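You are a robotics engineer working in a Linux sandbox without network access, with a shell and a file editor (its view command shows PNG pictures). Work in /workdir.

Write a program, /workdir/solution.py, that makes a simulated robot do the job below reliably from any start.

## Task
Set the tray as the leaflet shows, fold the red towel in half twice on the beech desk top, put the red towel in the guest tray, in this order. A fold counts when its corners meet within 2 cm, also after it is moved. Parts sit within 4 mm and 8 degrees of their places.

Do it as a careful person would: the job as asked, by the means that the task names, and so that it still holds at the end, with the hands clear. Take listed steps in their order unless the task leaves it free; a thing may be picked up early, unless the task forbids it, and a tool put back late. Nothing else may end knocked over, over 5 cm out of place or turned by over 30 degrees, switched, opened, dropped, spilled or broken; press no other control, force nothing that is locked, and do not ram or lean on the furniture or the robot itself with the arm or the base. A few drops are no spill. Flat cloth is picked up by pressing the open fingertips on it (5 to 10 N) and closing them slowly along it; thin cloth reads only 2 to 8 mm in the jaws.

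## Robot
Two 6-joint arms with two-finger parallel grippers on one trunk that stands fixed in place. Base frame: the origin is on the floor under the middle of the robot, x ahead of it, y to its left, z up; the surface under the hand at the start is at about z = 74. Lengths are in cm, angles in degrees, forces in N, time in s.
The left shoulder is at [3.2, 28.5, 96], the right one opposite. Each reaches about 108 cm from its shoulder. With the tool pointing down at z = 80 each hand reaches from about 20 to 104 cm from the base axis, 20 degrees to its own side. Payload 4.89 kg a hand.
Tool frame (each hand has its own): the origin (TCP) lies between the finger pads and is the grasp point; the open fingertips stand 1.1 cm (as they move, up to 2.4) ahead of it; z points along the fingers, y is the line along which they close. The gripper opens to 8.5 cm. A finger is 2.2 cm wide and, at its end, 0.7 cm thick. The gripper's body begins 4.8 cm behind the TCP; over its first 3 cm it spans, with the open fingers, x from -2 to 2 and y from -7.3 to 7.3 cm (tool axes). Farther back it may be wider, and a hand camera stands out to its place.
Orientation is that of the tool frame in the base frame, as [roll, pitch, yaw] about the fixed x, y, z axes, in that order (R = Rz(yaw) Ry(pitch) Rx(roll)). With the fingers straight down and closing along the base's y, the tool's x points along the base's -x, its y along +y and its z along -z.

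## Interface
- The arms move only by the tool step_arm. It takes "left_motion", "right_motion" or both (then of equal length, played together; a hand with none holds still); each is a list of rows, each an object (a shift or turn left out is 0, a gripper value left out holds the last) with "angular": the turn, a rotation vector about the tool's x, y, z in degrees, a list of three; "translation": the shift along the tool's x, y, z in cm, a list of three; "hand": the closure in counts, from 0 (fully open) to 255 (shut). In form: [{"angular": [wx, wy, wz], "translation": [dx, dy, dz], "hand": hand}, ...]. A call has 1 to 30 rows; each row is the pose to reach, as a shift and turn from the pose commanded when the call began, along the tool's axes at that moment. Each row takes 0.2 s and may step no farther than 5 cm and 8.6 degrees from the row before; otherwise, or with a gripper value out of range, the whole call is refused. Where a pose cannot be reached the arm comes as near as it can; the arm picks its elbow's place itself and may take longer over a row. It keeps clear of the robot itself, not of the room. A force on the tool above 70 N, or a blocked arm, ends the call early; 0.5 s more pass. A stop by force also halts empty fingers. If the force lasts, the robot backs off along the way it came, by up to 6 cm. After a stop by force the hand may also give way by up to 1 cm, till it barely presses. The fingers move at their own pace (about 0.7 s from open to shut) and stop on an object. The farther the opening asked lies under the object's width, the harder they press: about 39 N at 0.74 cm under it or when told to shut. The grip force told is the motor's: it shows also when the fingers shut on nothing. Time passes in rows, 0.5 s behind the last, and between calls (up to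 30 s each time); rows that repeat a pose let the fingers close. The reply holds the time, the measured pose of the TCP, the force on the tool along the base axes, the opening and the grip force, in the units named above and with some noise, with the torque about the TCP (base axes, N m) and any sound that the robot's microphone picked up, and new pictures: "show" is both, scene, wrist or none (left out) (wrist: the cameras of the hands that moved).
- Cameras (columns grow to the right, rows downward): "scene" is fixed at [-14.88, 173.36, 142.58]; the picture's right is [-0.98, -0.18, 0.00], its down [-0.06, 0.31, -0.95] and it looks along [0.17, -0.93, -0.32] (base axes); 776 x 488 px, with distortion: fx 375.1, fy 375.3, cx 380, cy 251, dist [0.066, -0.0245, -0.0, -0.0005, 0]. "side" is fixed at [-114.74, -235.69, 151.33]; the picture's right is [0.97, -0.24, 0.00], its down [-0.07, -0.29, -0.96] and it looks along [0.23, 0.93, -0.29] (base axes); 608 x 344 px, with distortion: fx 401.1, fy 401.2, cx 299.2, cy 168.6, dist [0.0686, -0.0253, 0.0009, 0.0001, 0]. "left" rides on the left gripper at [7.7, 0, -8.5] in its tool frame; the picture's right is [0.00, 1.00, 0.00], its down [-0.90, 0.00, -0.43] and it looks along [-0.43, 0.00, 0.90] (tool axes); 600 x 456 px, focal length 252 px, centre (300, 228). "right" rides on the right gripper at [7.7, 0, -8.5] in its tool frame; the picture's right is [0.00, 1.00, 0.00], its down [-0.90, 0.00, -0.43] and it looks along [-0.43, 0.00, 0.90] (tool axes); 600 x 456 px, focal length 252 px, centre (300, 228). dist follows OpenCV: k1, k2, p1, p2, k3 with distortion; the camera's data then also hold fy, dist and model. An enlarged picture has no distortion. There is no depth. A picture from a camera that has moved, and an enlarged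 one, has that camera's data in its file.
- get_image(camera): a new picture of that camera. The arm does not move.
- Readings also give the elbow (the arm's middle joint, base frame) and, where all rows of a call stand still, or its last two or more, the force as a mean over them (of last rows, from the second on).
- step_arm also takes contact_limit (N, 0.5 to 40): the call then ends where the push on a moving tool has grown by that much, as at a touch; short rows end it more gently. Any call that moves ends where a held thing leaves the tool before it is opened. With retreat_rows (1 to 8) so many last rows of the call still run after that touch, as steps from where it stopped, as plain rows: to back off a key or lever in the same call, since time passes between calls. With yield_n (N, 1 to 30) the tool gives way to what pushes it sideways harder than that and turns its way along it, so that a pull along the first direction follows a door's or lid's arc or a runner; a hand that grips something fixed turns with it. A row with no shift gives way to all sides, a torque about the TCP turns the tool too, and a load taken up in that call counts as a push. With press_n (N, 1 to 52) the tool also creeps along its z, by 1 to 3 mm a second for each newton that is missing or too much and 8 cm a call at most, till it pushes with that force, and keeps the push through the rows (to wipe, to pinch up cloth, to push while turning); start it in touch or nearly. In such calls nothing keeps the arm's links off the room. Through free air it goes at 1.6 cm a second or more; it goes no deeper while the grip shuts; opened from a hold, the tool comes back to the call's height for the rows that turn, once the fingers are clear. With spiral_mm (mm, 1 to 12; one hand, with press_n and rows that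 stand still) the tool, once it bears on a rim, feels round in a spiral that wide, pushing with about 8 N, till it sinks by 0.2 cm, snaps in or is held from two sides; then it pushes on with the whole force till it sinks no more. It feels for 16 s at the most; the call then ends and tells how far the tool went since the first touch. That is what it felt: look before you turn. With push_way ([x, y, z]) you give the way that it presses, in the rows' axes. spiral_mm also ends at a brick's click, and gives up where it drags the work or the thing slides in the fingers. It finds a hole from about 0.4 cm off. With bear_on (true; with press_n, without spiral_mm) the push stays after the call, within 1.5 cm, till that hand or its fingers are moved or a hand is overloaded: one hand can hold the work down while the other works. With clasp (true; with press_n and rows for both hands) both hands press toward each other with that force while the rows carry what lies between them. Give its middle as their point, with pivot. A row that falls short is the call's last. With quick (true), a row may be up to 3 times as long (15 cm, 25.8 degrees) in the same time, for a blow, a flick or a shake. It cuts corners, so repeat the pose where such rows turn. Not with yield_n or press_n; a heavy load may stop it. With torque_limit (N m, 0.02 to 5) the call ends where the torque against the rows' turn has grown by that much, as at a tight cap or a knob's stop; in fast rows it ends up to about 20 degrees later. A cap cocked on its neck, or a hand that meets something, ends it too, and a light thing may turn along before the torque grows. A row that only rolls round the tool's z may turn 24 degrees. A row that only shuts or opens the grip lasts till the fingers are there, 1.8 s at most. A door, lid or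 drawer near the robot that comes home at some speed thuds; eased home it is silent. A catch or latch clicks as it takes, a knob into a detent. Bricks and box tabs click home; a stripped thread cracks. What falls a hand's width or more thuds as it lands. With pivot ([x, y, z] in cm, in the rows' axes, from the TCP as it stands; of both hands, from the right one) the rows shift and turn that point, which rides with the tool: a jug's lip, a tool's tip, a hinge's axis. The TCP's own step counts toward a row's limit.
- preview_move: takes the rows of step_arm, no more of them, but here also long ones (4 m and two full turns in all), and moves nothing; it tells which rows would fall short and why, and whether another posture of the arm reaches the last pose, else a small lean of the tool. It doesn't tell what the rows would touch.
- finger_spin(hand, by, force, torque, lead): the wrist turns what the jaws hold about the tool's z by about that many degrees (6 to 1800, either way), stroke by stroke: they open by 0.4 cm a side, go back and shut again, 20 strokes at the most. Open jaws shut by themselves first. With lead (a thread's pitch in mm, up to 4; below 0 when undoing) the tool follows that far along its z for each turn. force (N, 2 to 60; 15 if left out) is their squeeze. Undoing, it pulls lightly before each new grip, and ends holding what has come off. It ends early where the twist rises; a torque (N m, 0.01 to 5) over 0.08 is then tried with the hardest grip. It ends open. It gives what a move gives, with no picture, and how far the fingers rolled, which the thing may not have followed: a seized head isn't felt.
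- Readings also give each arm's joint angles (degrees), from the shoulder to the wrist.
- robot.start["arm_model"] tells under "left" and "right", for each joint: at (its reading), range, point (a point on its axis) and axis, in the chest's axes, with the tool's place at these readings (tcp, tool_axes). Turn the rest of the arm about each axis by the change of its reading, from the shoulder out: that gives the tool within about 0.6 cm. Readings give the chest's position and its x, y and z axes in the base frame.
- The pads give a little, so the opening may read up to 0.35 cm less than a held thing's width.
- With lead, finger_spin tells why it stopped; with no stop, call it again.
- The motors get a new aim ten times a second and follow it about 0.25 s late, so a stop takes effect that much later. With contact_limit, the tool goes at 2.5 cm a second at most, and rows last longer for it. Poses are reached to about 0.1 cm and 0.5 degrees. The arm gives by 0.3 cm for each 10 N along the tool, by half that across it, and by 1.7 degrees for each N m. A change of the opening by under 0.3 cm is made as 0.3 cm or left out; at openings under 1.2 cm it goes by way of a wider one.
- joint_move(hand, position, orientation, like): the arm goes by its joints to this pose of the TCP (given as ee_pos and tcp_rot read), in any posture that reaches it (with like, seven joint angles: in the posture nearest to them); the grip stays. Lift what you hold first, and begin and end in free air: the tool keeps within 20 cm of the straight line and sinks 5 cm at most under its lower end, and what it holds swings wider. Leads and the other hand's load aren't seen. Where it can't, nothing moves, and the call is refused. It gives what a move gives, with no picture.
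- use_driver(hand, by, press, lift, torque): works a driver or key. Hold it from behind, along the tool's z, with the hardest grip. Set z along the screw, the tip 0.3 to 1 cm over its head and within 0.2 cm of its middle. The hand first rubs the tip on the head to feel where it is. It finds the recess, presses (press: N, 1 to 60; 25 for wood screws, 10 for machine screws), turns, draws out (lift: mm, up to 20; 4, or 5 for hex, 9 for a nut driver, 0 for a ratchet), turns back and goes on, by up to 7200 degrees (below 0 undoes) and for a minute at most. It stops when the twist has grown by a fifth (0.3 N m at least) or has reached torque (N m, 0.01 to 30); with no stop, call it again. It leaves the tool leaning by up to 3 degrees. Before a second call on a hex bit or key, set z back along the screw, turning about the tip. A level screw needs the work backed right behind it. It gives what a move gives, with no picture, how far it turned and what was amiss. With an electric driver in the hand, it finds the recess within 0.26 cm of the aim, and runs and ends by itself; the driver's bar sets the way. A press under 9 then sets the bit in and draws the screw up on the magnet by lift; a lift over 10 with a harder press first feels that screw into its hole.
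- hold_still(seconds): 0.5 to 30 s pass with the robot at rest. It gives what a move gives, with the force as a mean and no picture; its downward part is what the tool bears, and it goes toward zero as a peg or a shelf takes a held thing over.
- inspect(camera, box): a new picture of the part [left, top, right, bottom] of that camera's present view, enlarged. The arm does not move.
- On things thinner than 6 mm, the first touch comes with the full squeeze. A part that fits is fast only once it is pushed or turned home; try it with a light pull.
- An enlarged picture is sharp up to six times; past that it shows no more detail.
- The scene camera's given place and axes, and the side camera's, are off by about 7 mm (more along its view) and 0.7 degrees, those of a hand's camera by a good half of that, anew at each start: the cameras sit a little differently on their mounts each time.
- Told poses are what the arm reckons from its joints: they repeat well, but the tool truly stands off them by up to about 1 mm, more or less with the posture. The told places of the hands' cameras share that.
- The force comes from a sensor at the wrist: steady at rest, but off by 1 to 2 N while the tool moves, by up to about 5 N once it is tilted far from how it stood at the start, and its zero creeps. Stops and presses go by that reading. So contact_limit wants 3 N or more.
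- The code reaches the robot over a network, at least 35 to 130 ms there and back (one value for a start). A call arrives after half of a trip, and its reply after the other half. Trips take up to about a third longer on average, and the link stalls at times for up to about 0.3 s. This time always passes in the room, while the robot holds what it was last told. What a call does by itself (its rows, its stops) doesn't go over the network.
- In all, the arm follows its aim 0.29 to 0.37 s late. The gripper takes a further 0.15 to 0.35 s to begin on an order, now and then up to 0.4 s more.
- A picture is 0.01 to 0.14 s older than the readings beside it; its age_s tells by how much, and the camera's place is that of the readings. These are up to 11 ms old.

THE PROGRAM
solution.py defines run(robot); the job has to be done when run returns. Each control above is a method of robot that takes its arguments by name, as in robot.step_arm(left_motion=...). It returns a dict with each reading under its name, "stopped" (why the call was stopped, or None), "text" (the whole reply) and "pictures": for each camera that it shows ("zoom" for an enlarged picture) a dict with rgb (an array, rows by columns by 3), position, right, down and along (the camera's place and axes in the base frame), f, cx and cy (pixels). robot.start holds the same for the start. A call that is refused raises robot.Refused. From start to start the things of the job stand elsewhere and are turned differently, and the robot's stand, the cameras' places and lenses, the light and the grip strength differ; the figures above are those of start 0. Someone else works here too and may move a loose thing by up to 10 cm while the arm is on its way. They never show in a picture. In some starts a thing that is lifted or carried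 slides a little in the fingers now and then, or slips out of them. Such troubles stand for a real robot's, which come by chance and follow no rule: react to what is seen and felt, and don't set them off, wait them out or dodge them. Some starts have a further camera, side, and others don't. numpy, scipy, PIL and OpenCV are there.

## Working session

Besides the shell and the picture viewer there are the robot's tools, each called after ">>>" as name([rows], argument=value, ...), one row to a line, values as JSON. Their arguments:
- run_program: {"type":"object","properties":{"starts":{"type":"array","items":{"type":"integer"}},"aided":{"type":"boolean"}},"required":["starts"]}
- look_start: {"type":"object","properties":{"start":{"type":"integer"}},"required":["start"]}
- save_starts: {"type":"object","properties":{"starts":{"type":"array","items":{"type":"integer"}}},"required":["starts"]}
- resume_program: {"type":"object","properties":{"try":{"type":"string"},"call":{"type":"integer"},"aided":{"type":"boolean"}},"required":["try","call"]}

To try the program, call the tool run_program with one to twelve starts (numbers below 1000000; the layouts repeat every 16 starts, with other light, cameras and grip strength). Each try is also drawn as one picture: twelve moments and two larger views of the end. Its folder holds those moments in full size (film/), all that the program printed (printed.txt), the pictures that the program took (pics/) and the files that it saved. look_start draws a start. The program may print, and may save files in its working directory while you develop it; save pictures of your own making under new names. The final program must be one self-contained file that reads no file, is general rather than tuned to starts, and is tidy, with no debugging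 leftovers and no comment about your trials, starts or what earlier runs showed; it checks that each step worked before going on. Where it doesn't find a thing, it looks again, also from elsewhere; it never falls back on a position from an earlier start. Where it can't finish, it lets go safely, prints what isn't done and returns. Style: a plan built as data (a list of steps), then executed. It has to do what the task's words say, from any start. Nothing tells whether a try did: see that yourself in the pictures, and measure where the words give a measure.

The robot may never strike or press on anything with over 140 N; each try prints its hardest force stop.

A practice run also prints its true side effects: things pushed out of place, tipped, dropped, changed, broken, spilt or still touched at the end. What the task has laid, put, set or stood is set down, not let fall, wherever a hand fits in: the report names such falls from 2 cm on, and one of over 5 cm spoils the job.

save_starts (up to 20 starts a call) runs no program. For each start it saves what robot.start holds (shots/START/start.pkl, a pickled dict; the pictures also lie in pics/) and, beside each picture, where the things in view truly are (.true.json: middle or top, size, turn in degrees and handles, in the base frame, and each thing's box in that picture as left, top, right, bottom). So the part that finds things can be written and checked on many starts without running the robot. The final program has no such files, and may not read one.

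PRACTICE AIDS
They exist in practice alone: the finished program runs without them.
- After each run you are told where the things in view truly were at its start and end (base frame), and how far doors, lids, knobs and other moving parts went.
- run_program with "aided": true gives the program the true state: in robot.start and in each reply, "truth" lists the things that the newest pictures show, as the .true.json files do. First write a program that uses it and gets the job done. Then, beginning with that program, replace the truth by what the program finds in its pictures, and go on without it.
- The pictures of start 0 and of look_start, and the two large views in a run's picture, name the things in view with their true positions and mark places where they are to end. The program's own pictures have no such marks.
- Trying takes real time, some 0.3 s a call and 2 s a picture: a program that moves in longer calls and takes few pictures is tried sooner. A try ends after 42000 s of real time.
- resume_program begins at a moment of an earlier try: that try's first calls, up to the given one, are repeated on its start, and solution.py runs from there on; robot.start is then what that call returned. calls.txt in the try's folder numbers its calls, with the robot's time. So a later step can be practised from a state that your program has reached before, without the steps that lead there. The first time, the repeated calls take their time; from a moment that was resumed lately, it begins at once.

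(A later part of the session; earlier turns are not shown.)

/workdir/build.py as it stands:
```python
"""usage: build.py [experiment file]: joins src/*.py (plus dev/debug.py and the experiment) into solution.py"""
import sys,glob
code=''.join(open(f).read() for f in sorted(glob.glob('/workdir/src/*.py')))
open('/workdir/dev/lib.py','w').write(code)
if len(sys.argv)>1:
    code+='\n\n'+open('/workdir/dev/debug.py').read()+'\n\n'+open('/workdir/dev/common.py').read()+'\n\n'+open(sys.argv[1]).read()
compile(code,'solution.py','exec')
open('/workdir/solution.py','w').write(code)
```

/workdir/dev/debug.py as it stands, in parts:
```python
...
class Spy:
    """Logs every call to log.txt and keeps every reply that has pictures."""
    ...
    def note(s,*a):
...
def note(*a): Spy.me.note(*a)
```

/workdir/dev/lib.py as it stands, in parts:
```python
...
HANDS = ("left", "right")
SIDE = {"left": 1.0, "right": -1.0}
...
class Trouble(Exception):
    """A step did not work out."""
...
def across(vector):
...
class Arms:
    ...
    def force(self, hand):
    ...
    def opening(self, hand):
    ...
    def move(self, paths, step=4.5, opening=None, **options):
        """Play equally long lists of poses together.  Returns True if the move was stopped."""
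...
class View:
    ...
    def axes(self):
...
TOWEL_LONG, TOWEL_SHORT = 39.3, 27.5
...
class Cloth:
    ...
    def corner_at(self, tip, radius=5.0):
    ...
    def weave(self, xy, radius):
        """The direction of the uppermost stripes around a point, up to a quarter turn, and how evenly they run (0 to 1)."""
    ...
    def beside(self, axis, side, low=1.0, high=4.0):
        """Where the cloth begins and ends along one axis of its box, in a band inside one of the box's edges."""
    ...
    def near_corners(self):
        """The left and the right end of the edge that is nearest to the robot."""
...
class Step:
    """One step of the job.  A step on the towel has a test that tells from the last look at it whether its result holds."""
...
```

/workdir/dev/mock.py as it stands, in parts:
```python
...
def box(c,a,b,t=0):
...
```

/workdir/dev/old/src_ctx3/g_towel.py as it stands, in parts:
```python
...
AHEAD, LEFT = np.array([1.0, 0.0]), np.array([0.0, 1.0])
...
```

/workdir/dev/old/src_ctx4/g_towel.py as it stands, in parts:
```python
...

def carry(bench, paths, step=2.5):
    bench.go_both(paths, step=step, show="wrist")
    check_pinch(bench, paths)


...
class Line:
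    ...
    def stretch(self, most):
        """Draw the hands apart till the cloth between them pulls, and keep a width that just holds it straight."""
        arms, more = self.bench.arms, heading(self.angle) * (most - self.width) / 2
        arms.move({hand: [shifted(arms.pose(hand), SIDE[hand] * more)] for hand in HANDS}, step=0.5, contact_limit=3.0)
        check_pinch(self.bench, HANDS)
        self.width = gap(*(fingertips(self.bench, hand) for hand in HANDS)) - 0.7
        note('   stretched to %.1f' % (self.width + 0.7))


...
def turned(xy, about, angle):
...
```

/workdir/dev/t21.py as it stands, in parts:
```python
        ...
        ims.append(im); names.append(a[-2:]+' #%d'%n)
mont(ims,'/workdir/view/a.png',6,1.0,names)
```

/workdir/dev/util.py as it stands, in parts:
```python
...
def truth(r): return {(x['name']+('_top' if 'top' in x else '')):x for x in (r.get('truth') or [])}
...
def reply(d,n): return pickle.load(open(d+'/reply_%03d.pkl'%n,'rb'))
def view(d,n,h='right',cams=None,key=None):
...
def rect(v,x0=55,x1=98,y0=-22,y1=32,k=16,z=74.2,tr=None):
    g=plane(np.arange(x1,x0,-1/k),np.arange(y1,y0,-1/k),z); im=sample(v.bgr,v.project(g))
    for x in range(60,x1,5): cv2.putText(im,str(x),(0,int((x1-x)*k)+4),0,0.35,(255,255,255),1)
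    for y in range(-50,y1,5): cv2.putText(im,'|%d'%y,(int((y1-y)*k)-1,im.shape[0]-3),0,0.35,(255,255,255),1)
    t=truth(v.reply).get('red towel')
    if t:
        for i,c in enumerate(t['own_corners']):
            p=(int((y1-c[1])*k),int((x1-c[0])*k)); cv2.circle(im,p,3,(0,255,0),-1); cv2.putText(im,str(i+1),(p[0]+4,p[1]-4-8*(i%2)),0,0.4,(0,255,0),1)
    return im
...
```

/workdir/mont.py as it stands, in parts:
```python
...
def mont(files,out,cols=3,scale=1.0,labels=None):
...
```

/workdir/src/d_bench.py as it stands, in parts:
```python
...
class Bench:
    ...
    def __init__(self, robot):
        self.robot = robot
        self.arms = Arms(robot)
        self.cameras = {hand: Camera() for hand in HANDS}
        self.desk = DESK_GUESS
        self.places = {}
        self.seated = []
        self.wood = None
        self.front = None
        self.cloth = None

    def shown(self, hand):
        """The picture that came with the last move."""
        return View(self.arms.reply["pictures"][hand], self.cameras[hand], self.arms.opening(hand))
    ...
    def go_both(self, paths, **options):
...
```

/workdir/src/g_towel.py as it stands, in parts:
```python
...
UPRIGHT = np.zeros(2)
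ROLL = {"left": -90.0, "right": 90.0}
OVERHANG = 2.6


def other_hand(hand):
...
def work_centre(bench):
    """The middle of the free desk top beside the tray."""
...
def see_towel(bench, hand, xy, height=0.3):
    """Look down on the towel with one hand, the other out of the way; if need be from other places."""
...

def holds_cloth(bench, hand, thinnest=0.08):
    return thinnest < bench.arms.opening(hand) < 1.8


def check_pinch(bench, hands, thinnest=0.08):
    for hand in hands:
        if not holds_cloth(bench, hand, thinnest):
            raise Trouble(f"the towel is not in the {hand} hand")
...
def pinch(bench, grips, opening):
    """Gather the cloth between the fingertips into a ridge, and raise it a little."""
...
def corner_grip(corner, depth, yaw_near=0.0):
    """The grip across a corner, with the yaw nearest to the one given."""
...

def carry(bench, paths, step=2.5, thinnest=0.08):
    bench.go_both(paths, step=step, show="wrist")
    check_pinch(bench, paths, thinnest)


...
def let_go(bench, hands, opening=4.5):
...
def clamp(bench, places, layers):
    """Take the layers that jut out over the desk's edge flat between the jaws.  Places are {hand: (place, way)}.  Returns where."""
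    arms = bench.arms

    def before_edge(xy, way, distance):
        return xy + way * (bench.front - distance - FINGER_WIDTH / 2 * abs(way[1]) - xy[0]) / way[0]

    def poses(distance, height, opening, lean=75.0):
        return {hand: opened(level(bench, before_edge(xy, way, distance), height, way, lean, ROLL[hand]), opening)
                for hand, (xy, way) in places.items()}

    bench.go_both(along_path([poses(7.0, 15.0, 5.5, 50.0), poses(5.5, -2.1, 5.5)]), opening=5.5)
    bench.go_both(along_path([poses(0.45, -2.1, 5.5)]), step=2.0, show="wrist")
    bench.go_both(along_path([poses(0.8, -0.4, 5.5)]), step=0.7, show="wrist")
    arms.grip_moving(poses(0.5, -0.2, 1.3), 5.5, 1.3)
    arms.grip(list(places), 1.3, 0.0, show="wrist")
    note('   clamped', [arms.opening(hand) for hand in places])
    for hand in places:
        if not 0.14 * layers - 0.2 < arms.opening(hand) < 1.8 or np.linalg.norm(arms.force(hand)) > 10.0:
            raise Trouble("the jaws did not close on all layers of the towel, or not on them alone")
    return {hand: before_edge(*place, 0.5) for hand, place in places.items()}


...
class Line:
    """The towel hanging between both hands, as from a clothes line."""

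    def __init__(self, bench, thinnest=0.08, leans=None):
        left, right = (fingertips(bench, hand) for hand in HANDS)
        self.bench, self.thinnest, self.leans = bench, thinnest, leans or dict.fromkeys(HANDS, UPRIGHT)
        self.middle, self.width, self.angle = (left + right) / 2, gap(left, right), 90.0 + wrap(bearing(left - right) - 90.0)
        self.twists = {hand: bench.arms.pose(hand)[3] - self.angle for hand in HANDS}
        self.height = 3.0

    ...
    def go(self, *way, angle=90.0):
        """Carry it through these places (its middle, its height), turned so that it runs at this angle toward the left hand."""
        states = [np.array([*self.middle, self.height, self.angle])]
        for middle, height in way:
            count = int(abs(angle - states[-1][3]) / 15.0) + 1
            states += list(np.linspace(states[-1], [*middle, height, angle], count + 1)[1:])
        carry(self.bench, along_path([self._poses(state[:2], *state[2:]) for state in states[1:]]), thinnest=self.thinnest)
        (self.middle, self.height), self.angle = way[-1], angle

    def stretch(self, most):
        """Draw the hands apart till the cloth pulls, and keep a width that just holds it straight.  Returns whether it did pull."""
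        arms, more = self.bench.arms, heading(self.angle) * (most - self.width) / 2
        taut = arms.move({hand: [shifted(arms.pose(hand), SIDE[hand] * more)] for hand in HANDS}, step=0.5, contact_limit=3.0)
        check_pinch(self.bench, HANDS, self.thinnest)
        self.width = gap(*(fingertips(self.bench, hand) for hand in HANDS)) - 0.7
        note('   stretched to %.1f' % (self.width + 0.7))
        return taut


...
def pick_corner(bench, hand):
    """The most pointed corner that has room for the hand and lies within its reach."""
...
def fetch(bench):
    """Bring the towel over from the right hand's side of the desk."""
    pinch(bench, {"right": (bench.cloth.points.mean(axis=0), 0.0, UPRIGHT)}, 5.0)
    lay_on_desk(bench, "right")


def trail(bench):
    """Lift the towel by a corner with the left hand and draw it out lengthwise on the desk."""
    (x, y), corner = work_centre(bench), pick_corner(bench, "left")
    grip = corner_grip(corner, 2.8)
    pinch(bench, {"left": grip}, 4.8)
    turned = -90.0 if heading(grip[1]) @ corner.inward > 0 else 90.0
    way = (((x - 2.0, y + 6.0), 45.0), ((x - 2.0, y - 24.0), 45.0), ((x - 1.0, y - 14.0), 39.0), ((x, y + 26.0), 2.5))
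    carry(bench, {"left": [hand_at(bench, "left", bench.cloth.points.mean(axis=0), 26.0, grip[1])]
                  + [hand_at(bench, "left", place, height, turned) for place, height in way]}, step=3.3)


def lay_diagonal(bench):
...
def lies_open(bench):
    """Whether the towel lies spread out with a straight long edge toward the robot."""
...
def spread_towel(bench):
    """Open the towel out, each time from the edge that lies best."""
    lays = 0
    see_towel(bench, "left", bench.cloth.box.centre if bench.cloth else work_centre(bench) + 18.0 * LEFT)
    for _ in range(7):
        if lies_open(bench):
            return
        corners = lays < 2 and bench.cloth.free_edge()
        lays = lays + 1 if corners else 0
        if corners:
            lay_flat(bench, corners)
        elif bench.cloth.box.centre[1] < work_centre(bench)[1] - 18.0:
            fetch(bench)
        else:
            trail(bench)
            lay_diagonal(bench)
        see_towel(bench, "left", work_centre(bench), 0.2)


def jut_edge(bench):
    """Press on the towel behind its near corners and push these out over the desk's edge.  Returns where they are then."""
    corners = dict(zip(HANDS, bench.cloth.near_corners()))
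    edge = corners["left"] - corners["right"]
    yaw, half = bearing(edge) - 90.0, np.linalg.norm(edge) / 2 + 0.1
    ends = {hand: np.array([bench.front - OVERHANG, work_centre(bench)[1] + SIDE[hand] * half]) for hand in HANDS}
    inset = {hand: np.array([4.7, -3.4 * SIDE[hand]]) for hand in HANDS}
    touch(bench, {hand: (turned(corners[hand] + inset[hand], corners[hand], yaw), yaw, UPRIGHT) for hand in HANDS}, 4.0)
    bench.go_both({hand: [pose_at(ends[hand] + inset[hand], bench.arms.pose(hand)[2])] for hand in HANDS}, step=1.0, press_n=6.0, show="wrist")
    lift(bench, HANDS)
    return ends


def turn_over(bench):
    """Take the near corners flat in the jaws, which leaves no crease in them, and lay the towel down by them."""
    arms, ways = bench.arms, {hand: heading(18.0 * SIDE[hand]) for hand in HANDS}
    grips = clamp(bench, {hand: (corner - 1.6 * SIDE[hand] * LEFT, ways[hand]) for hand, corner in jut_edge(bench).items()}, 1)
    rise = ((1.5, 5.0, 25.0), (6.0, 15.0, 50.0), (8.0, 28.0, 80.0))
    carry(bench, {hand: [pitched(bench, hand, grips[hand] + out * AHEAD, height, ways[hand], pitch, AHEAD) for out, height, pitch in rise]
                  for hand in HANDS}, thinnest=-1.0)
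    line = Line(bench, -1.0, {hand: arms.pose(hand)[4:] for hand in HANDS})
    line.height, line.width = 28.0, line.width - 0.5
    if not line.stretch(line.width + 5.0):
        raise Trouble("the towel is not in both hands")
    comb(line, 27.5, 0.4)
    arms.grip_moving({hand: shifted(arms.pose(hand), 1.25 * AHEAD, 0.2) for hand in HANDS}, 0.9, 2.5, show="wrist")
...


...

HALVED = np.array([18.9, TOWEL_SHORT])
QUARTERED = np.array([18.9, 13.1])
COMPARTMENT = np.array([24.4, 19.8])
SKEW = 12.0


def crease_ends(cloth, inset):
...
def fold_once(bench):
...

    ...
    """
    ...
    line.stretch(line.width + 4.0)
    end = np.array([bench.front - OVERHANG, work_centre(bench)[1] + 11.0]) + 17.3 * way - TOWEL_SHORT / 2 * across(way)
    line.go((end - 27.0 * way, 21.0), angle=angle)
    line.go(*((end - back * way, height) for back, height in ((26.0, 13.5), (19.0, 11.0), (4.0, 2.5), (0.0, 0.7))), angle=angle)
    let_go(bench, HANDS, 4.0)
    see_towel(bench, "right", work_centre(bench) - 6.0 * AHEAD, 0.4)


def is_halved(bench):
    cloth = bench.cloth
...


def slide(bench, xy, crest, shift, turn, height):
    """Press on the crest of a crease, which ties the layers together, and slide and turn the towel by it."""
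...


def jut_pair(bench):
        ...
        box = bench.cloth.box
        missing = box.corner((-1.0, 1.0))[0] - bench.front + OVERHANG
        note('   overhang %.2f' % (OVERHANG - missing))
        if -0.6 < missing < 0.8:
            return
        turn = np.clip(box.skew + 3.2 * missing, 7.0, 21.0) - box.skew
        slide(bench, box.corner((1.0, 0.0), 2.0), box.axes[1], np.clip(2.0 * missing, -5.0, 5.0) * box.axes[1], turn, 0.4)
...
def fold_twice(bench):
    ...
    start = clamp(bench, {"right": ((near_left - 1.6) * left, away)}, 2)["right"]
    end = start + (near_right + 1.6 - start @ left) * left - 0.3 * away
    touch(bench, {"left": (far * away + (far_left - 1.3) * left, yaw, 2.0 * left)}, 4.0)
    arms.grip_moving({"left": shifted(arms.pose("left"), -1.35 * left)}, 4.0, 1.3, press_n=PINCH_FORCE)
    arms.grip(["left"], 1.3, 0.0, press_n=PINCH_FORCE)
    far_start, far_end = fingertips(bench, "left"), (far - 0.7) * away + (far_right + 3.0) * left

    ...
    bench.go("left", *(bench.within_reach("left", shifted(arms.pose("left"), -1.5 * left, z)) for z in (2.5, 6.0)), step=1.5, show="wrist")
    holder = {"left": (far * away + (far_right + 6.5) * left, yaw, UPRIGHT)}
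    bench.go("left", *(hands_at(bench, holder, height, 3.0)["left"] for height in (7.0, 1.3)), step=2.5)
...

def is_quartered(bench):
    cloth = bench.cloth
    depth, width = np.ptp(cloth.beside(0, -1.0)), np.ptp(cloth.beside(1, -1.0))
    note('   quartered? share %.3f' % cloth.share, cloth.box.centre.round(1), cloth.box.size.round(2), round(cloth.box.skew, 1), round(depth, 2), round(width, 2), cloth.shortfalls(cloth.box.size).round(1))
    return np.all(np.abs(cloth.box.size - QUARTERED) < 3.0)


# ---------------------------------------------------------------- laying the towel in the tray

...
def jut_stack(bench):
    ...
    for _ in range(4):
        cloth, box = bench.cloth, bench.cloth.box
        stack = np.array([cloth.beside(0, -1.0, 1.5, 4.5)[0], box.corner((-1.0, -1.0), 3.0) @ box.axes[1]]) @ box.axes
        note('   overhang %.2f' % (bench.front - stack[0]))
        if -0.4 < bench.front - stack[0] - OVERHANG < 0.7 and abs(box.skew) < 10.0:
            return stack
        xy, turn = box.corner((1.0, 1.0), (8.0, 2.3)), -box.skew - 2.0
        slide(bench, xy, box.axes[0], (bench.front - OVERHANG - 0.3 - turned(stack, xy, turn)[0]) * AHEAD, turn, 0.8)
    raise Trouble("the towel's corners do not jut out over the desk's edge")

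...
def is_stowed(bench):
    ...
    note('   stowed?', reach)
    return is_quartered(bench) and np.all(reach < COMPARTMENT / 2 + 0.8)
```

```bash
cd /workdir && head -42 runs/031_start63/log.txt | cut -c1-190; ls dev/*.py | tr '\n' ' '
```

```text
variant 0
#1 1s get_image camera=right TEXT taken
      towel [[69.2, -9.9, 74.1], [68.5, 17.8, 74.1], [68.3, 17.4, 74.6], [70.0, -10.1, 74.8]] 0.5 76.2
#2 7s step_arm t=313.0 | l14 [90.53, 12.62, 76.38] [179.8, 0.1, -179.9] F[-0.5, -0.3, 0.6] o6.03 | r14 [90.37, -4.42, 76.54] [-179.8, 6.1, -179.9] F[0.0, 0.2, -0.2] o6.03 
#3 10s step_arm t=314.5 | l4 [90.52, 12.58, 76.14] [179.8, 0.1, -179.9] F[-0.2, 0.0, 0.4] o6.03 | r4 [90.39, -4.41, 76.14] [-179.8, 6.1, -179.9] F[0.1, 0.0, -0.3] o6.03 press_n=2.5
#4 31s step_arm t=317.9 | l14 [78.36, 12.64, 75.87] [-180.0, 0.0, -168.0] F[1.7, 0.6, 2.9] o6.03 | r14 [81.95, -4.35, 75.93] [-179.2, 6.1, -168.2] F[2.5, 0.6, 5.1] o6.12 press_n=2.5
#5 39s step_arm t=319.4 | l4 [81.38, 12.65, 84.76] [-180.0, 0.0, -168.1] F[0.0, 0.2, 0.2] o6.03 | r4 [84.94, -4.32, 84.75] [-178.9, 5.9, -168.1] F[0.1, -0.2, -0.3] o6.03 
#6 45s step_arm t=322.3 | l11 [62.02, 41.96, 102.06] [179.9, 0.0, 180.0] F[-0.4, -0.1, 0.2] o8.52 | r11 [71.89, 4.08, 111.96] [-179.6, -0.1, -179.8] F[0.5, -0.4, 0.1] o8.52 show=wrist
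      towel [[65.9, -12.7, 74.1], [60.5, 14.4, 74.1], [60.2, 13.9, 74.7], [66.8, -12.8, 74.8]] 0.5 76.4
#7 46s inspect camera=right box=[171, 59, 406, 238]
   TRUTH [[65.9, -12.7, 74.1], [60.5, 14.4, 74.1], [60.2, 13.9, 74.7], [66.8, -12.8, 74.8]] all 27.93
h7 12.396903991699219 [ 66.16850429 -12.61000545] [60.27045136 14.22278694] 18.884931981563568 27.473365366458893 27.128638118505478
#8 48s step_arm t=323.6 | l2 [62.03, 41.95, 102.06] [179.8, -0.1, 180.0] F[-0.1, 0.0, 0.5] o8.52 
#9 57s step_arm t=328.5 | r21 [54.43, 11.22, 75.1] [-105.2, -0.2, -77.5] F[0.3, 0.1, -1.5] o5.52 
#10 61s step_arm t=330.1 | r5 [60.33, 12.62, 75.04] [-105.2, -0.2, -77.5] F[-0.1, -0.1, -1.5] o5.52 show=wrist
#11 66s step_arm t=331.6 | r4 [59.83, 12.52, 76.79] [-105.2, -0.2, -77.5] F[0.4, 0.0, -1.7] o5.52 show=wrist
#12 85s step_arm t=334.3 | r10 [59.32, 12.4, 75.06] [-105.2, -0.1, -77.5] F[0.3, -0.1, -1.6] o1.29 
#13 96s step_arm t=335.8 | r2 [59.32, 12.39, 75.06] [-105.2, -0.2, -77.5] F[0.4, 0.0, -1.5] o0.24 show=wrist
      towel [[65.9, -12.7, 74.1], [60.6, 14.5, 74.6], [60.2, 13.9, 74.8], [66.8, -12.8, 74.8]] 0.5 76.4
clamped 0.24
#14 125s step_arm t=338.6 | l11 [75.64, 15.75, 77.16] [178.0, -0.2, -167.6] F[-0.2, -0.2, 0.9] o3.99 show=wrist
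   pinch at left [75.7 15.9] changed 0.02
#15 139s step_arm t=340.2 | l4 [75.66, 15.83, 76.53] [178.0, -0.2, -167.6] F[0.1, 0.3, 1.5] o3.99 press_n=7.0
#16 153s step_arm t=341.7 | l4 [75.72, 15.77, 76.46] [178.3, -0.1, -167.7] F[-1.5, 0.0, 6.8] o4.05 press_n=7.0
#17 171s step_arm t=343.7 | l7 [76.02, 14.49, 76.6] [177.9, 0.0, -167.4] F[0.6, 1.3, 7.7] o1.23 press_n=7.0
#18 193s step_arm t=345.4 | l2 [76.03, 14.42, 76.6] [178.4, 0.2, -167.4] F[-0.8, -1.4, 7.2] o0.24 press_n=7.0 show=wrist
      towel [[66.1, -12.6, 74.1], [60.6, 14.5, 74.6], [60.2, 13.9, 74.8], [67.0, -12.7, 74.6]] 0.5 76.4
#19 247s step_arm t=349.0 | l14 [78.17, 3.98, 84.78] [179.4, -0.4, -167.9] F[-2.4, 0.1, 0.4] o0.24 | r14 [61.86, 0.5, 85.36] [-179.7, 67.5, -167.6] F[3.1, 1.1, -1.3] o0.24 show=wrist
      towel [[66.3, -13.0, 74.1], [64.1, 1.0, 86.4], [63.4, 0.8, 86.0], [67.1, -13.0, 74.7]] 0.31 86.4
#20 300s step_arm t=352.5 | l14 [80.36, -6.49, 77.53] [179.8, -0.3, -167.8] F[-5.5, -1.6, 0.8] o0.24 | r14 [64.72, -11.41, 76.42] [119.8, -0.2, 102.6] F[5.6, 2.4, -0.1] o0.27 show=wrist
      towel [[66.2, -13.0, 74.1], [66.7, -13.0, 75.6], [65.9, -12.2, 75.8], [67.1, -13.1, 74.5]] 0.25 78.5
#21 333s step_arm t=354.6 | r7 [65.73, -11.13, 78.02] [120.0, -0.1, 102.4] F[0.4, 0.2, -1.9] o3.99 show=wrist
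      towel [[66.2, -13.0, 74.1], [66.5, -12.9, 76.0], [66.7, -12.8, 75.6], [67.2, -13.1, 74.6]] 0.25 78.6
#22 372s step_arm t=357.2 | r10 [59.45, -12.42, 89.04] [120.0, -0.1, 102.4] F[0.7, 0.5, -1.8] o3.99 show=wrist
      towel [[66.2, -13.0, 74.1], [66.5, -12.9, 75.8], [66.7, -12.8, 75.5], [67.1, -13.1, 74.6]] 0.25 78.5
#23 391s step_arm t=358.9 | l5 [80.77, -7.85, 77.81] [179.7, -0.2, -167.8] F[-0.1, 0.6, 0.5] o3.03 show=wrist
      towel [[66.2, -13.0, 74.1], [66.6, -13.0, 74.5], [66.4, -12.9, 74.4], [67.1, -13.2, 74.3]] 0.25 78.8
#24 412s step_arm t=361.4 | l9 [79.3, -8.83, 87.84] [179.8, -0.1, -167.8] F[0.4, 0.0, 0.9] o3.03 show=wrist
      towel [[66.2, -13.0, 74.1], [67.4, -15.4, 74.3], [67.7, -15.4, 74.1], [67.2, -13.2, 74.5]] 0.28 76.0
#25 423s step_arm t=365.1 | l15 [61.99, 41.99, 101.97] [-179.8, -0.2, 180.0] F[-0.6, 0.4, 0.7] o8.49 | r15 [74.27, -4.81, 111.96] [179.9, 0.2, 180.0] F[0.1, -0.4, -0.5] o8.52 show=wrist
#26 424s inspect camera=right box=[179, 69, 399, 236]
   TRUTH [[66.2, -13.0, 74.1], [67.4, -15.4, 74.3], [67.7, -15.4, 74.1], [67.2, -13.2, 74.5]] all 2.83
dev/base.py dev/common.py dev/common_old.py dev/debug.py dev/e_all.py dev/e_f1.py dev/e_f2.py dev/e_pose.py dev/e_prev.py dev/e_prev2.py dev/e_survey.py dev/e_t1.py dev/e_t2.py dev/e_tray.py dev/e_x.py dev/f1.py dev/ik.py dev/lib.py dev/mock.py dev/p.py dev/pics.py dev/prof.py dev/sh2.py dev/sh3.py dev/sh4.py dev/sheet.py dev/t1.py dev/t10.py dev/t11.py dev/t12.py dev/t13.py dev/t14.py dev/t15.py dev/t16.py dev/t17.py dev/t18.py dev/t2.py dev/t20.py dev/t21.py dev/t3.py dev/t4.py dev/t5.py dev/t6.py dev/t7.py dev/t8.py dev/t9.py dev/util.py dev/zooms.py 
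```

```bash
cd /workdir && sed -n '/^#121 /,/^#142 /p' runs/035_start58/log.txt | grep -E "towel|TRUTH|r14|r2 |r7 " | sed -E 's/F\[[^]]*\]//g' | cut -c1-170
```

```text
   TRUTH [[56.4,16.8,74.4],[58.6,-10.8,74.1],[58.5,-11.4,74.5],[56.0,16.1,74.4]] sides 27.7 27.6 / 0.8 0.7 diag 28.3 27.0 all 28.28
#126 1927s step_arm t=330.8 | r2 [54.48, 14.73, 74.98] [-104.9, 0.0, -85.1]  o0.23 show=wrist
      towel [[56.5, 16.8, 74.4], [58.6, -10.8, 74.1], [58.5, -11.4, 74.5], [56.0, 16.1, 74.6]] 0.52 75.1
      towel [[56.5, 16.9, 74.4], [58.6, -10.8, 74.1], [58.5, -11.4, 74.5], [56.0, 16.2, 74.6]] 0.52 75.1
#131 2088s step_arm t=347.3 | l14 [72.91, 3.97, 84.92] [179.6, -0.1, -175.1]  o0.23 | r14 [55.34, 2.48, 85.32] [-179.6, 67.6, -174.5]  o0.23 show=wrist
      towel [[58.3, 2.8, 86.3], [59.1, -10.8, 74.1], [59.0, -11.4, 74.6], [57.3, 2.7, 85.6]] 0.32 86.3
#132 2139s step_arm t=351.0 | l14 [73.46, -6.89, 77.66] [179.6, -0.2, -175.1]  o0.23 | r14 [56.42, -9.91, 76.39] [120.0, 0.3, 95.0]  o0.23 show=wrist
      towel [[58.7, -11.8, 75.3], [59.1, -10.7, 74.1], [59.0, -11.4, 74.5], [58.0, -10.6, 75.5]] 0.25 78.1
      towel [[58.6, -11.8, 75.3], [59.0, -10.7, 74.1], [59.0, -11.3, 74.3], [58.0, -10.6, 75.5]] 0.27 76.3
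      towel [[58.6, -11.8, 75.3], [59.0, -10.7, 74.1], [59.0, -11.3, 74.3], [57.9, -10.6, 75.5]] 0.27 76.4
#138 2276s step_arm t=362.3 | r7 [57.55, -9.86, 78.0] [119.7, 0.0, 94.9]  o3.95 show=wrist
      towel [[58.3, -11.6, 75.7], [59.0, -10.7, 74.1], [59.0, -11.3, 74.3], [58.2, -10.8, 75.8]] 0.27 76.4
      towel [[57.9, -11.6, 74.7], [59.1, -10.7, 74.1], [59.0, -11.4, 74.3], [57.7, -11.0, 74.2]] 0.27 76.3
```

```bash
cd /workdir/dev && python - <<'E'
from util import *
for a,ns in (('52',(134,140,144,145,147,150,152,155)),('58',(121,127,131,132,134,137,139,142))):
    for n in ns:
        try: r=reply('/workdir/runs/035_start'+a,n); t=truth(r)['red towel']; print(a,n,t['corners'])
        except Exception as e: print(a,n,'-')
ims=[];names=[]
for a,ns in (('52',(140,144,145,147)),('58',(127,131,132,134))):
    for n in ns:
        v=view('/workdir/runs/035_start'+a,n,'left'); ims.append(v.bgr); names.append('%s #%d'%(a,n))
mont(ims,'/workdir/view/a.png',4,0.75,names)
E
```

```text
52 134 [[58.3, -11.6, 74.2], [77.9, -9.5, 74.1], [75.5, 17.8, 75.0], [56.3, 16.9, 74.5]]
52 140 [[58.3, -11.6, 74.2], [77.9, -9.5, 74.1], [75.5, 17.8, 75.0], [56.3, 16.9, 74.5]]
52 144 [[58.8, -11.7, 74.2], [78.2, -8.6, 74.1], [76.1, 6.0, 75.6], [56.5, 4.6, 76.6]]
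52 145 [[58.8, -11.6, 74.3], [78.0, -8.4, 74.1], [76.6, 2.5, 74.4], [57.0, 1.8, 75.6]]
52 147 [[58.7, -11.7, 74.3], [76.4, -11.3, 75.5], [76.6, 2.9, 74.1], [57.0, 1.9, 75.6]]
52 150 [[58.7, -11.7, 74.3], [76.4, -11.4, 75.4], [76.6, 3.0, 74.3], [57.0, 1.9, 75.7]]
52 152 [[58.1, -11.4, 74.3], [76.4, -11.4, 75.3], [76.6, 3.0, 74.3], [57.0, 1.9, 75.6]]
52 155 [[58.1, -11.4, 74.3], [76.4, -11.4, 75.3], [76.6, 3.0, 74.2], [57.0, 1.9, 75.6]]
58 121 [[58.5, -11.4, 74.5], [78.0, -9.4, 74.1], [75.5, 17.8, 75.1], [56.4, 16.8, 74.4]]
58 127 [[58.5, -11.4, 74.5], [78.0, -9.4, 74.1], [75.5, 17.8, 75.1], [56.5, 16.9, 74.4]]
58 131 [[59.0, -11.4, 74.6], [78.3, -8.6, 74.1], [76.3, 6.7, 74.7], [56.5, 4.4, 76.3]]
58 132 [[58.7, -11.8, 75.3], [78.3, -8.1, 74.1], [76.6, 3.6, 74.1], [57.1, 1.7, 75.8]]
58 134 [[58.6, -11.8, 75.3], [77.1, -11.2, 74.7], [76.9, 3.4, 74.1], [57.3, 1.7, 75.8]]
58 137 [[58.6, -11.8, 75.3], [77.1, -11.2, 74.7], [76.9, 3.4, 74.1], [57.3, 1.7, 75.8]]
58 139 [[57.9, -11.6, 74.7], [77.1, -11.2, 74.7], [76.9, 3.4, 74.1], [57.3, 1.7, 75.8]]
58 142 [[57.9, -11.6, 74.7], [77.1, -11.2, 74.7], [76.9, 3.4, 74.1], [57.3, 1.8, 75.8]]
```

View /workdir/view/a.png

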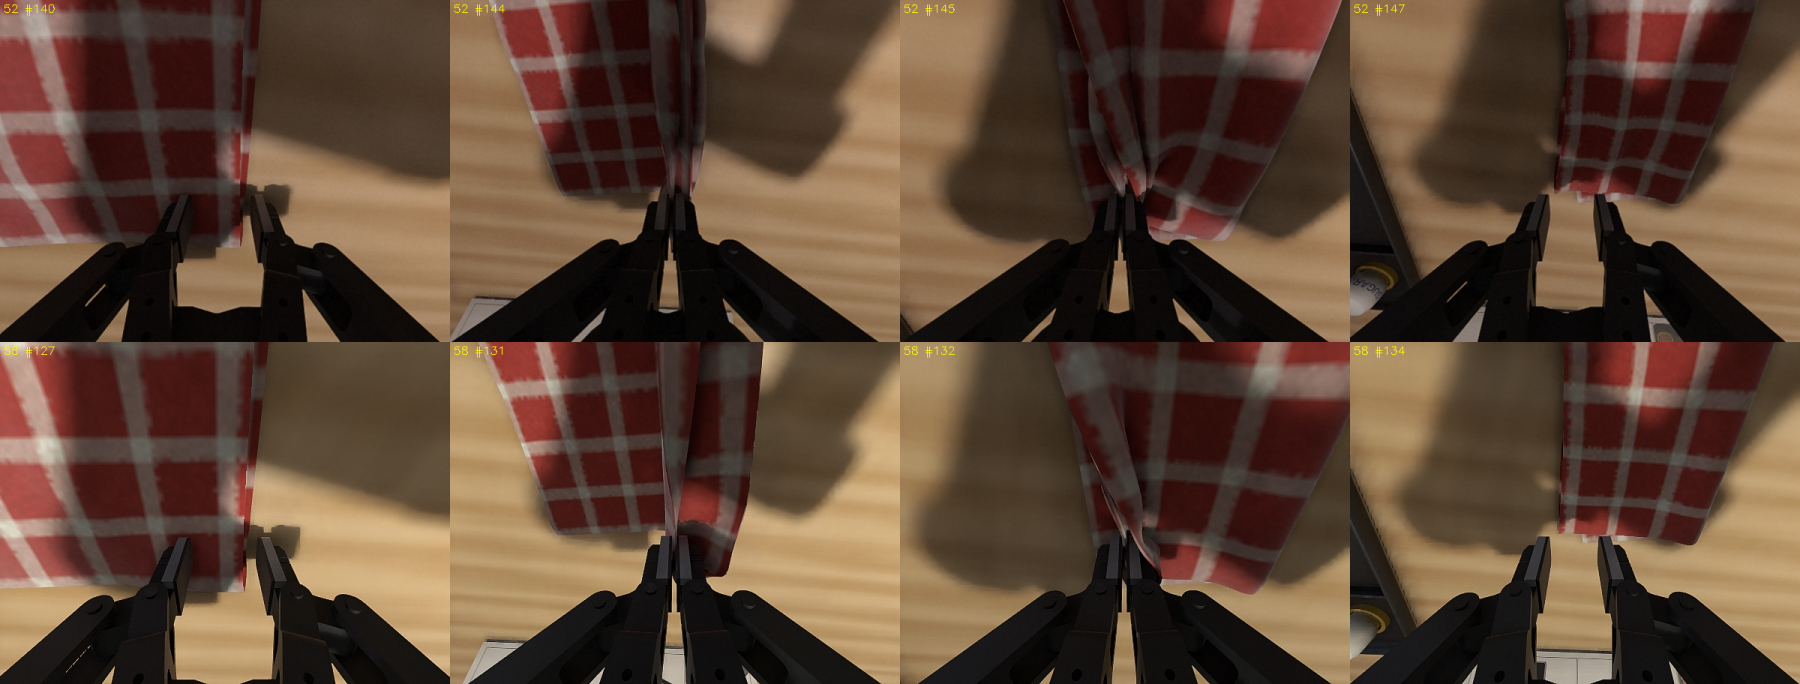

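```bash
cd /workdir && for d in runs/03[2-5]_* runs/029* runs/031* runs/015*; do echo -n "$(basename $d): "; grep -oE " o-?0\.[0-2][0-9]" $d/log.txt | tr -d ' o' | sort -n | uniq -c | awk '{printf "%s(%s) ",$2,$1}' | cut -c1-150; echo; done | grep -v ": $" | head -30
```

```text
032_start48: 0.00(25) 0.21(5) 0.25(24) 0.29(27) 

032_start49: 0.00(36) 0.20(7) 0.24(28) 0.29(14) 

032_start50: 0.00(38) 0.23(42) 0.27(20) 

032_start51: 0.00(36) 0.17(4) 0.20(1) 0.23(7) 0.26(6) 

032_start54: 0.00(9) 0.23(15) 

032_start63: 0.00(32) 0.09(1) 0.12(1) 0.15(6) 0.21(19) 0.24(15) 0.27(5) 

033_start52: 0.00(2) 0.15(6) 0.19(7) 0.27(10) 

033_start53: 0.24(5) 0.27(9) 

033_start55: 0.15(5) 0.20(2) 0.29(12) 

033_start56: 0.28(15) 

033_start57: 0.22(12) 

033_start58: 0.23(22) 0.29(3) 

035_start52: 0.15(5) 0.19(5) 0.23(29) 

035_start53: 0.15(14) 0.20(5) 0.24(24) 0.27(32) 

035_start55: 0.15(13) 0.20(3) 0.29(22) 
grep: runs/034_start52/log.txt: No such file or directory
```

```bash
cd /workdir && python - <<'E'
p='/workdir/src/g_towel.py'; s=open(p).read()
def rep(a,b,n=1):
    global s
    assert s.count(a)>=1, a
    if n==1: assert s.count(a)==1, ('many',a)
    s=s.replace(a,b)
rep('''OVERHANG = 2.6
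''','''OVERHANG = 2.6
LEAST_READING = {1: 0.06, 2: 0.18, 4: 0.35}  # of the jaws' opening, shut on so many layers
''')
rep('''def holds_cloth(bench, hand, thinnest=0.08):
    return thinnest < bench.arms.opening(hand) < 1.8


def check_pinch(bench, hands, thinnest=0.08):
    for hand in hands:
        if not holds_cloth(bench, hand, thinnest):''','''def holds_cloth(bench, hand, layers=1):
    return LEAST_READING[layers] < bench.arms.opening(hand) < 1.8


def check_pinch(bench, hands):
    for hand in hands:
        if not holds_cloth(bench, hand):''')
rep('''def carry(bench, paths, step=2.5, thinnest=0.08):
    bench.go_both(paths, step=step, show="wrist")
    check_pinch(bench, paths, thinnest)''','''def carry(bench, paths, step=2.5):
    bench.go_both(paths, step=step, show="wrist")
    check_pinch(bench, paths)''')
rep('''    for hand in places:
        if not 0.14 * layers - 0.2 < arms.opening(hand) < 1.8 or np.linalg.norm(arms.force(hand)) > 10.0:
            raise Trouble("the jaws did not close on all layers of the towel, or not on them alone")
''','''    if max(np.linalg.norm(arms.force(hand)) for hand in places) > 12.0:
        raise Trouble("the jaws have caught the desk")
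    if not all(holds_cloth(bench, hand, layers) for hand in places):
        bench.farther = min(bench.farther + 0.7, 1.4)
        raise Trouble("the jaws did not close on all layers of the towel")
    bench.farther = 0.0
''')
rep('''    def __init__(self, bench, thinnest=0.08, leans=None):''','''    def __init__(self, bench, leans=None):''')
rep('''self.bench, self.thinnest, self.leans = bench, thinnest, leans or dict.fromkeys(HANDS, UPRIGHT)''','''self.bench, self.leans = bench, leans or dict.fromkeys(HANDS, UPRIGHT)''')
rep(''', thinnest=self.thinnest)''',''')''')
rep('''check_pinch(self.bench, HANDS, self.thinnest)''','''check_pinch(self.bench, HANDS)''')
rep('''for hand in HANDS}, thinnest=-1.0)
    line = Line(bench, -1.0, {''','''for hand in HANDS})
    line = Line(bench, {''')
rep('''    if not line.stretch(line.width + 5.0):
        raise Trouble("the towel is not in both hands")
''','''    line.stretch(line.width + 5.0)
''')
rep(''', and keep a width that just holds it straight.  Returns whether it did pull."""''',''', and keep a width that just holds it straight."""''')
rep('''        taut = arms.move({hand: [shifted''','''        arms.move({hand: [shifted''')
rep('''        return taut
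''','')
rep('''bench.front - OVERHANG, work_centre(bench)[1] + SIDE[hand] * half''','''bench.front - OVERHANG - bench.farther, work_centre(bench)[1] + SIDE[hand] * half''')
rep('''inset = {hand: np.array([4.7, -3.4 * SIDE[hand]]) for hand in HANDS}''','''inset = {hand: np.array([4.7 + bench.farther, -3.4 * SIDE[hand]]) for hand in HANDS}''')
# unfolding
rep('''    """Lift the towel by a corner with the left hand and draw it out lengthwise on the desk."""
    (x, y), corner = work_centre(bench), pick_corner(bench, "left")
    grip = corner_grip(corner, 2.8)
    pinch(bench, {"left": grip}, 4.8)
''','''    """Lift the towel by a corner with the left hand and draw it out lengthwise on the desk.

    A folded towel is pinched well inside its open corner: there only the uppermost layer comes along.
    """
    (x, y), cloth = work_centre(bench), bench.cloth
    corner = cloth.corner_at(cloth.near_corners()[1]) if bench.folded else pick_corner(bench, "left")
    grip = corner_grip(corner, 6.5 if bench.folded else 2.8)
    pinch(bench, {"left": grip}, 4.8)
    bench.folded = False
''')
rep('''        if lies_open(bench):
            return
        corners = lays < 2 and''','''        if lies_open(bench):
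            return
        corners = lays < 2 and not bench.folded and''')
rep('''    pinch(bench, {"right": (bench.cloth.points.mean(axis=0), 0.0, UPRIGHT)}, 5.0)
''','''    pinch(bench, {"right": (bench.cloth.points.mean(axis=0), 0.0, UPRIGHT)}, 5.0)
    bench.folded = False
''')
rep('''HALVED = np.array([18.9, TOWEL_SHORT])
QUARTERED = np.array([18.9, 13.1])''','''HALVED = np.array([19.5, TOWEL_SHORT])
QUARTERED = np.array([19.6, 13.5])''')
rep('''    end = np.array([bench.front - OVERHANG, work_centre(bench)[1] + 11.0]) + 17.3 * way - TOWEL_SHORT / 2 * across(way)''',
'''    end = np.array([bench.front - JUT, work_centre(bench)[1] + 11.0]) + 18.0 * way - TOWEL_SHORT / 2 * across(way)''')
rep('''SKEW = 12.0
''','''SKEW = 12.0
JUT = 3.1  # how far the corners of several layers are to jut out over the desk's edge
''')
rep('''    let_go(bench, HANDS, 4.0)
    see_towel(bench, "right", work_centre(bench) - 6.0''','''    let_go(bench, HANDS, 4.0)
    bench.folded = True
    see_towel(bench, "right", work_centre(bench) - 6.0''')
a=s.index('def is_halved'); b=s.index('def slide(')
s=s[:a]+'''def lies_folded(cloth, size, slack):
    """Whether an even layer lies uppermost, and the outline is this large at both sides and at the near edge."""
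    sizes = np.array([*(np.ptp(cloth.beside(0, side)) for side in (1.0, -1.0)), np.ptp(cloth.beside(1, -1.0))])
    note('   folded? share %.3f' % cloth.share, cloth.box.centre.round(1), cloth.box.size.round(1), round(cloth.box.skew, 1), sizes.round(1), 'even %.2f' % cloth.weave(cloth.box.centre, 25.0)[1])
    return np.abs(sizes - size[[0, 0, 1]]).max() < slack and cloth.weave(cloth.box.centre, 25.0)[1] > 0.43


def is_halved(bench):
    return lies_folded(bench.cloth, HALVED, 1.5)


'''+s[b:]
rep('''        missing = box.corner((-1.0, 1.0))[0] - bench.front + OVERHANG
        note('   overhang %.2f' % (OVERHANG - missing))
        if -0.6 < missing < 0.8:
            return
''','''        missing = bench.cloth.near_corners()[0][0] - bench.front + JUT + bench.farther
        note('   overhang %.2f' % (JUT + bench.farther - missing))
        if -0.9 < missing < 0.6:
            return
''')
rep('''* left - 0.3 * away
''','''* left + 0.8 * away
''')
rep('''(far - 0.7) * away + (far_right + 3.0) * left''','''(far + 0.4) * away + (far_right + 5.4) * left''')
rep('''(far * away + (far_right + 6.5) * left, yaw, UPRIGHT)''','''(far * away + (far_right + 7.0) * left, yaw, UPRIGHT)''')
a=s.index('def is_quartered'); b=s.index('# ---------------------------------------------------------------- laying the towel in the tray')
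s=s[:a]+'''def is_quartered(bench):
    return lies_folded(bench.cloth, QUARTERED, 1.7)


'''+s[b:]
rep('''        cloth, box = bench.cloth, bench.cloth.box
        stack = np.array([cloth.beside(0, -1.0, 1.5, 4.5)[0], box.corner((-1.0, -1.0), 3.0) @ box.axes[1]]) @ box.axes
        note('   overhang %.2f' % (bench.front - stack[0]))
        if -0.4 < bench.front - stack[0] - OVERHANG < 0.7 and abs(box.skew) < 10.0:
            return stack
        xy, turn = box.corner((1.0, 1.0), (8.0, 2.3)), -box.skew - 2.0
        slide(bench, xy, box.axes[0], (bench.front - OVERHANG - 0.3 - turned(stack, xy, turn)[0]) * AHEAD, turn, 0.8)
''','''        box, goal = bench.cloth.box, bench.front - JUT - bench.farther
        stack = bench.cloth.near_corners()[1] + 1.8 * box.axes[1]
        note('   overhang %.2f' % (bench.front - stack[0]))
        if -0.6 < stack[0] - goal < 0.55 and abs(box.skew) < 10.0:
            return stack
        xy, turn = box.corner((1.0, 1.0), (8.0, 2.3)), -box.skew - 2.0
        slide(bench, xy, box.axes[0], (goal - 0.2 - turned(stack, xy, turn)[0]) * AHEAD, turn, 0.8)
''')
rep('''    return is_quartered(bench) and np.all(reach < COMPARTMENT / 2 + 0.8)''','''    return lies_folded(bench.cloth, QUARTERED, 3.0) and np.all(reach < COMPARTMENT / 2 + 0.8)''')
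open(p,'w').write(s)
p='/workdir/src/d_bench.py'; s=open(p).read()
rep('''        self.cloth = None
''','''        self.cloth = None
        self.folded = False
        self.farther = 0.0  # how much farther the towel is to jut out, after the jaws have missed a layer
''')
open(p,'w').write(s)
E
cat > dev/e_all.py <<'E'
SETBACKS=4
_run=run
_spread=spread_towel
class Enough(Exception): pass
def spread_once(bench):
    if bench.folded and not REDO: raise Enough()
    _spread(bench)
REDO=False
PLAN=[Step(s.name,spread_once,s.holds) if s.action is _spread else s for s in PLAN]
def run(robot):
    try: _run(Spy(robot))
    except Enough: print('stopped instead of spreading again')
E
python build.py dev/e_all.py; cat dev/mock.py | head -70
```

```text
"""kinematic mock: flat synthetic pictures, checks rows and reach"""
import sys,os,pickle,numpy as np,cv2
from scipy.spatial.transform import Rotation as R
FRONT=float(sys.argv[1]); TY=float(sys.argv[2])
os.makedirs('/tmp/m_start%s'%sys.argv[3],exist_ok=True); os.chdir('/tmp/m_start%s'%sys.argv[3]); open('log.txt','w')
sys.path.insert(0,'/workdir'); import solution as S
sys.path.insert(0,'/workdir/dev'); from ik import Arm
IK={h:Arm(h) for h in S.HANDS}; POSES=[]
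K=8; xs=np.arange(30,130,1/K); ys=np.arange(-90,90,1/K); X,Y=np.meshgrid(xs,ys,indexing='ij')
def draw(polys):
    im=np.zeros(X.shape+(3,),np.uint8); im[:]=(190,140,85); im[X<FRONT]=(90,88,85); im[(abs(X-FRONT-22.3)<18.5)&(abs(Y-TY)<10.5)]=(45,45,45)
    for P,ang in polys:
        m=np.zeros(X.shape,np.uint8); cv2.fillPoly(m,[np.int32([((p[1]+90)*K,(p[0]-30)*K) for p in P])],1)
        c,s=np.cos(np.radians(ang)),np.sin(np.radians(ang)); w=((X*c+Y*s)%4.4<1)|((Y*c-X*s)%4.4<1)
        im[(m>0)&~w]=(150,40,32); im[(m>0)&w]=(175,125,105)
    return im
def box(c,a,b,t=0):
    u,v=S.heading(t),S.heading(t+90); return [(tuple(np.array(c)+i*a/2*u+j*b/2*v)) for i,j in((1,1),(1,-1),(-1,-1),(-1,1))],t
F=FRONT; Yc=max(TY+36.5,6); OV=float(sys.argv[4]) if len(sys.argv)>4 else 2.6
u,v=S.heading(12),S.heading(102); c1=np.array([F-OV,Yc+11])+9.45*u-13.65*v
IM={k:draw(s) for k,s in dict(start=[([(F+32,36),(F+14,42),(F+8,18),(F+18,14)],20)],
 trail=[([(F+17,Yc+27),(F+8,Yc+2),(F+16,Yc-16),(F+26,Yc+4)],30)],
 diag=[([(F+8,Yc+23.7),(F+8,Yc-23.7),(F+30.3,Yc-8)],-35),([(F+8,Yc+23.7),(F+8,Yc-23.7),(F+30.3,Yc+8)],35)],
 flat=[box((F+17,Yc),27.3,38.8)], half=[box(c1,18.9,27.3,12)], half2=[box(c1+(OV-2.6)*S.AHEAD,18.9,27.3,12)], quart=[box(c1-7*v,18.9,13.1,12)], jut=[box((F+6.7,c1[1]-6),18.9,13.1,-2)], tray=[box((F+16.7,TY),18.9,13.1)]).items()}
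def after(name,stage,before=False):
    f=getattr(S,name)
    def g(*a,**k):
        st=stage() if callable(stage) else stage
        if before: rob.next=st
        r=f(*a,**k)
        if not before: rob.stage=st
        return r
    setattr(S,name,g)
after('trail','trail'); after('lay_diagonal','diag'); after('lay_flat','flat'); after('fold_once','half',1); after('slide',lambda:'half2' if rob.stage=='half' else 'jut',1)
after('unclamp',lambda:'quart' if rob.stage[:4]=='half' else 'tray')
_see=S.see_towel
def see(*a,**k):
    if rob.next: rob.stage,rob.next=rob.next,None
    return _see(*a,**k)
S.see_towel=see
class Robot:
    Refused=ValueError
    def __init__(s):
        s.start=pickle.load(open('/workdir/shots/0/start.pkl','rb')); s.t=0; s.stage='start'; s.next=None; s.F={}
        s.p={h:np.array(s.start[h+'_ee_pos'],float) for h in S.HANDS}; s.R={h:R.from_euler('xyz',s.start[h+'_tcp_rot'],degrees=True).as_matrix() for h in S.HANDS}; s.o=dict.fromkeys(S.HANDS,8.5); s.worst={}
    def pic(s,h):
        A=s.R[h]; eye=s.p[h]+A@[7.7,0,-8.5]; ax=[A@np.array(v) for v in([0,1,0],[-.903,0,-.43],[-.43,0,.903])]
        u,v=np.meshgrid((np.arange(600)-299.5)/252,(np.arange(456)-227.5)/252); d=u[...,None]*ax[0]+v[...,None]*ax[1]+ax[2]
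        P=eye+d*((74-eye[2])/np.minimum(d[...,2:],-.01))
        return dict(rgb=cv2.remap(IM[s.stage],np.float32((P[...,1]+90)*K),np.float32((P[...,0]-30)*K),1,borderMode=cv2.BORDER_REPLICATE),position=eye,right=ax[0],down=ax[1],along=ax[2],f=252,cx=300,cy=228)
    def reply(s,hs=()):
        r=dict(t=round(s.t,1),stopped=None,text='',pictures={h:s.pic(h) for h in hs})
        for h in S.HANDS: r.update({h+'_ee_pos':s.p[h].round(2).tolist(),h+'_tcp_rot':R.from_matrix(s.R[h]).as_euler('xyz',degrees=True).round(1).tolist(),h+'_force':[0,0,s.F.get(h,0)],h+'_opening':max(s.o[h],.4),h+'_grasp_force':0})
        return r
    def inspect(s,**k): return s.reply()
    def get_image(s,camera): return s.reply([camera])
    def step_arm(s,show=None,**k):
        hs=[h for h in S.HANDS if h+'_motion' in k]; adv=False
        for h in hs:
            rows=k[h+'_motion'][:2 if 'contact_limit' in k else 99]; assert 1<=len(rows)<=30; p0,R0=s.p[h],s.R[h]; was=s.o[h]; worst=(99,)
            for r in rows:
                p=p0+R0@r['translation']; A=R0@R.from_rotvec(r['angular'],degrees=True).as_matrix()
                assert np.linalg.norm(p-s.p[h])<5 and np.degrees(R.from_matrix(s.R[h].T@A).magnitude())<8.6,(p-s.p[h])
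                s.p[h],s.R[h]=p,A
                a=IK[h]; a.solve(p,A); worst=min(worst,(round(a.margin.min() if a.err<0.3 else -99,1),int(a.margin.argmin()),p.round(1).tolist()))
                if 'hand' in r: s.o[h]=8.5*(1-r['hand']/255)
                lean=S.unit(A[:2,2])*np.degrees(np.arccos(min(1,-A[2,2]))); yaw=S.bearing((S.swing(lean).T@A@S.TOOL_DOWN)[:,0])
                sp=s.arms.spare_reach(h,S.pose_at(p,p[2],yaw,lean))
                if sp<0.4 or abs(yaw)>140: print('  !!',h,p.round(1),round(yaw),lean.round(),round(sp,1),'stage',s.stage)
            if worst[0]<5: print('  joint',h,worst,S.Spy.me.n+1,s.stage)
```

```bash
cd /workdir && sed -i 's/else 2.6$/else 3.1/; s/c1=np.array(\[F-OV,Yc+11\])+9.45\*u-13.65\*v/c1=np.array([F-OV,Yc+11])+9.75*u-13.75*v/; s/27.3,38.8/27.5,39.3/; s/18.9,27.3/19.5,27.5/g; s/18.9,13.1/19.6,13.5/g; s/(OV-2.6)/(OV-3.1)/; s/Yc=max(TY+36.5,6)/Yc=max(TY+36.5,6)/' dev/mock.py && python dev/mock.py 57.3 -40 1 2>&1 | tail; grep -E "STEP|SETBACK|overhang|folded|slide" /tmp/m_start1/log.txt | cut -c1-120; python dev/mock.py 62.3 -30.5 2 2>&1 | tail -5
```

```text
spread the towel out True 76
smooth its corners True 113
fold it in half True 140
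fold it in half again True 183
lay it in the tray True 225
STEP spread the towel out
STEP smooth its corners
STEP fold it in half
   folded? share 0.499 [66.4  5.6] [19.5 27.4] 11.5 [19.6 19.3 27.5] even 0.81
STEP fold it in half again
   overhang 3.35
   folded? share 0.243 [67.8 -1.3] [19.4 13.4] 11.6 [19.4 19.4 13.4] even 0.82
STEP lay it in the tray
   overhang -2.10
   slide [68.6  3.3] [-3. -0.] -13.6
   overhang 3.34
   folded? share 0.250 [ 73.8 -40. ] [19.5 13.5] -0.0 [19.5 19.5 13.5] even 0.81
spread the towel out True 76
smooth its corners True 113
fold it in half True 140
fold it in half again True 183
lay it in the tray True 225
```

```bash
cd /workdir && ls runs | tail -8 && tail -15 solution.py && grep -n "bench.folded\|bench.farther" solution.py | wc -l
```

```text
033_start58
034_start52
035_start52
035_start53
035_start55
035_start56
035_start57
035_start58
        C=corners(); d=np.linalg.norm(C[:,None]-C[None],axis=-1); note('   TRUTH',str(C.tolist()).replace(' ',''),'sides %.1f %.1f / %.1f %.1f diag %.1f %.1f all %.2f'%(d[0,1],d[2,3],d[0,3],d[1,2],d[0,2],d[1,3],d.max()))


SETBACKS=4
_run=run
_spread=spread_towel
class Enough(Exception): pass
def spread_once(bench):
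    if bench.folded and not REDO: raise Enough()
    _spread(bench)
REDO=False
PLAN=[Step(s.name,spread_once,s.holds) if s.action is _spread else s for s in PLAN]
def run(robot):
    try: _run(Spy(robot))
    except Enough: print('stopped instead of spreading again')
14
```

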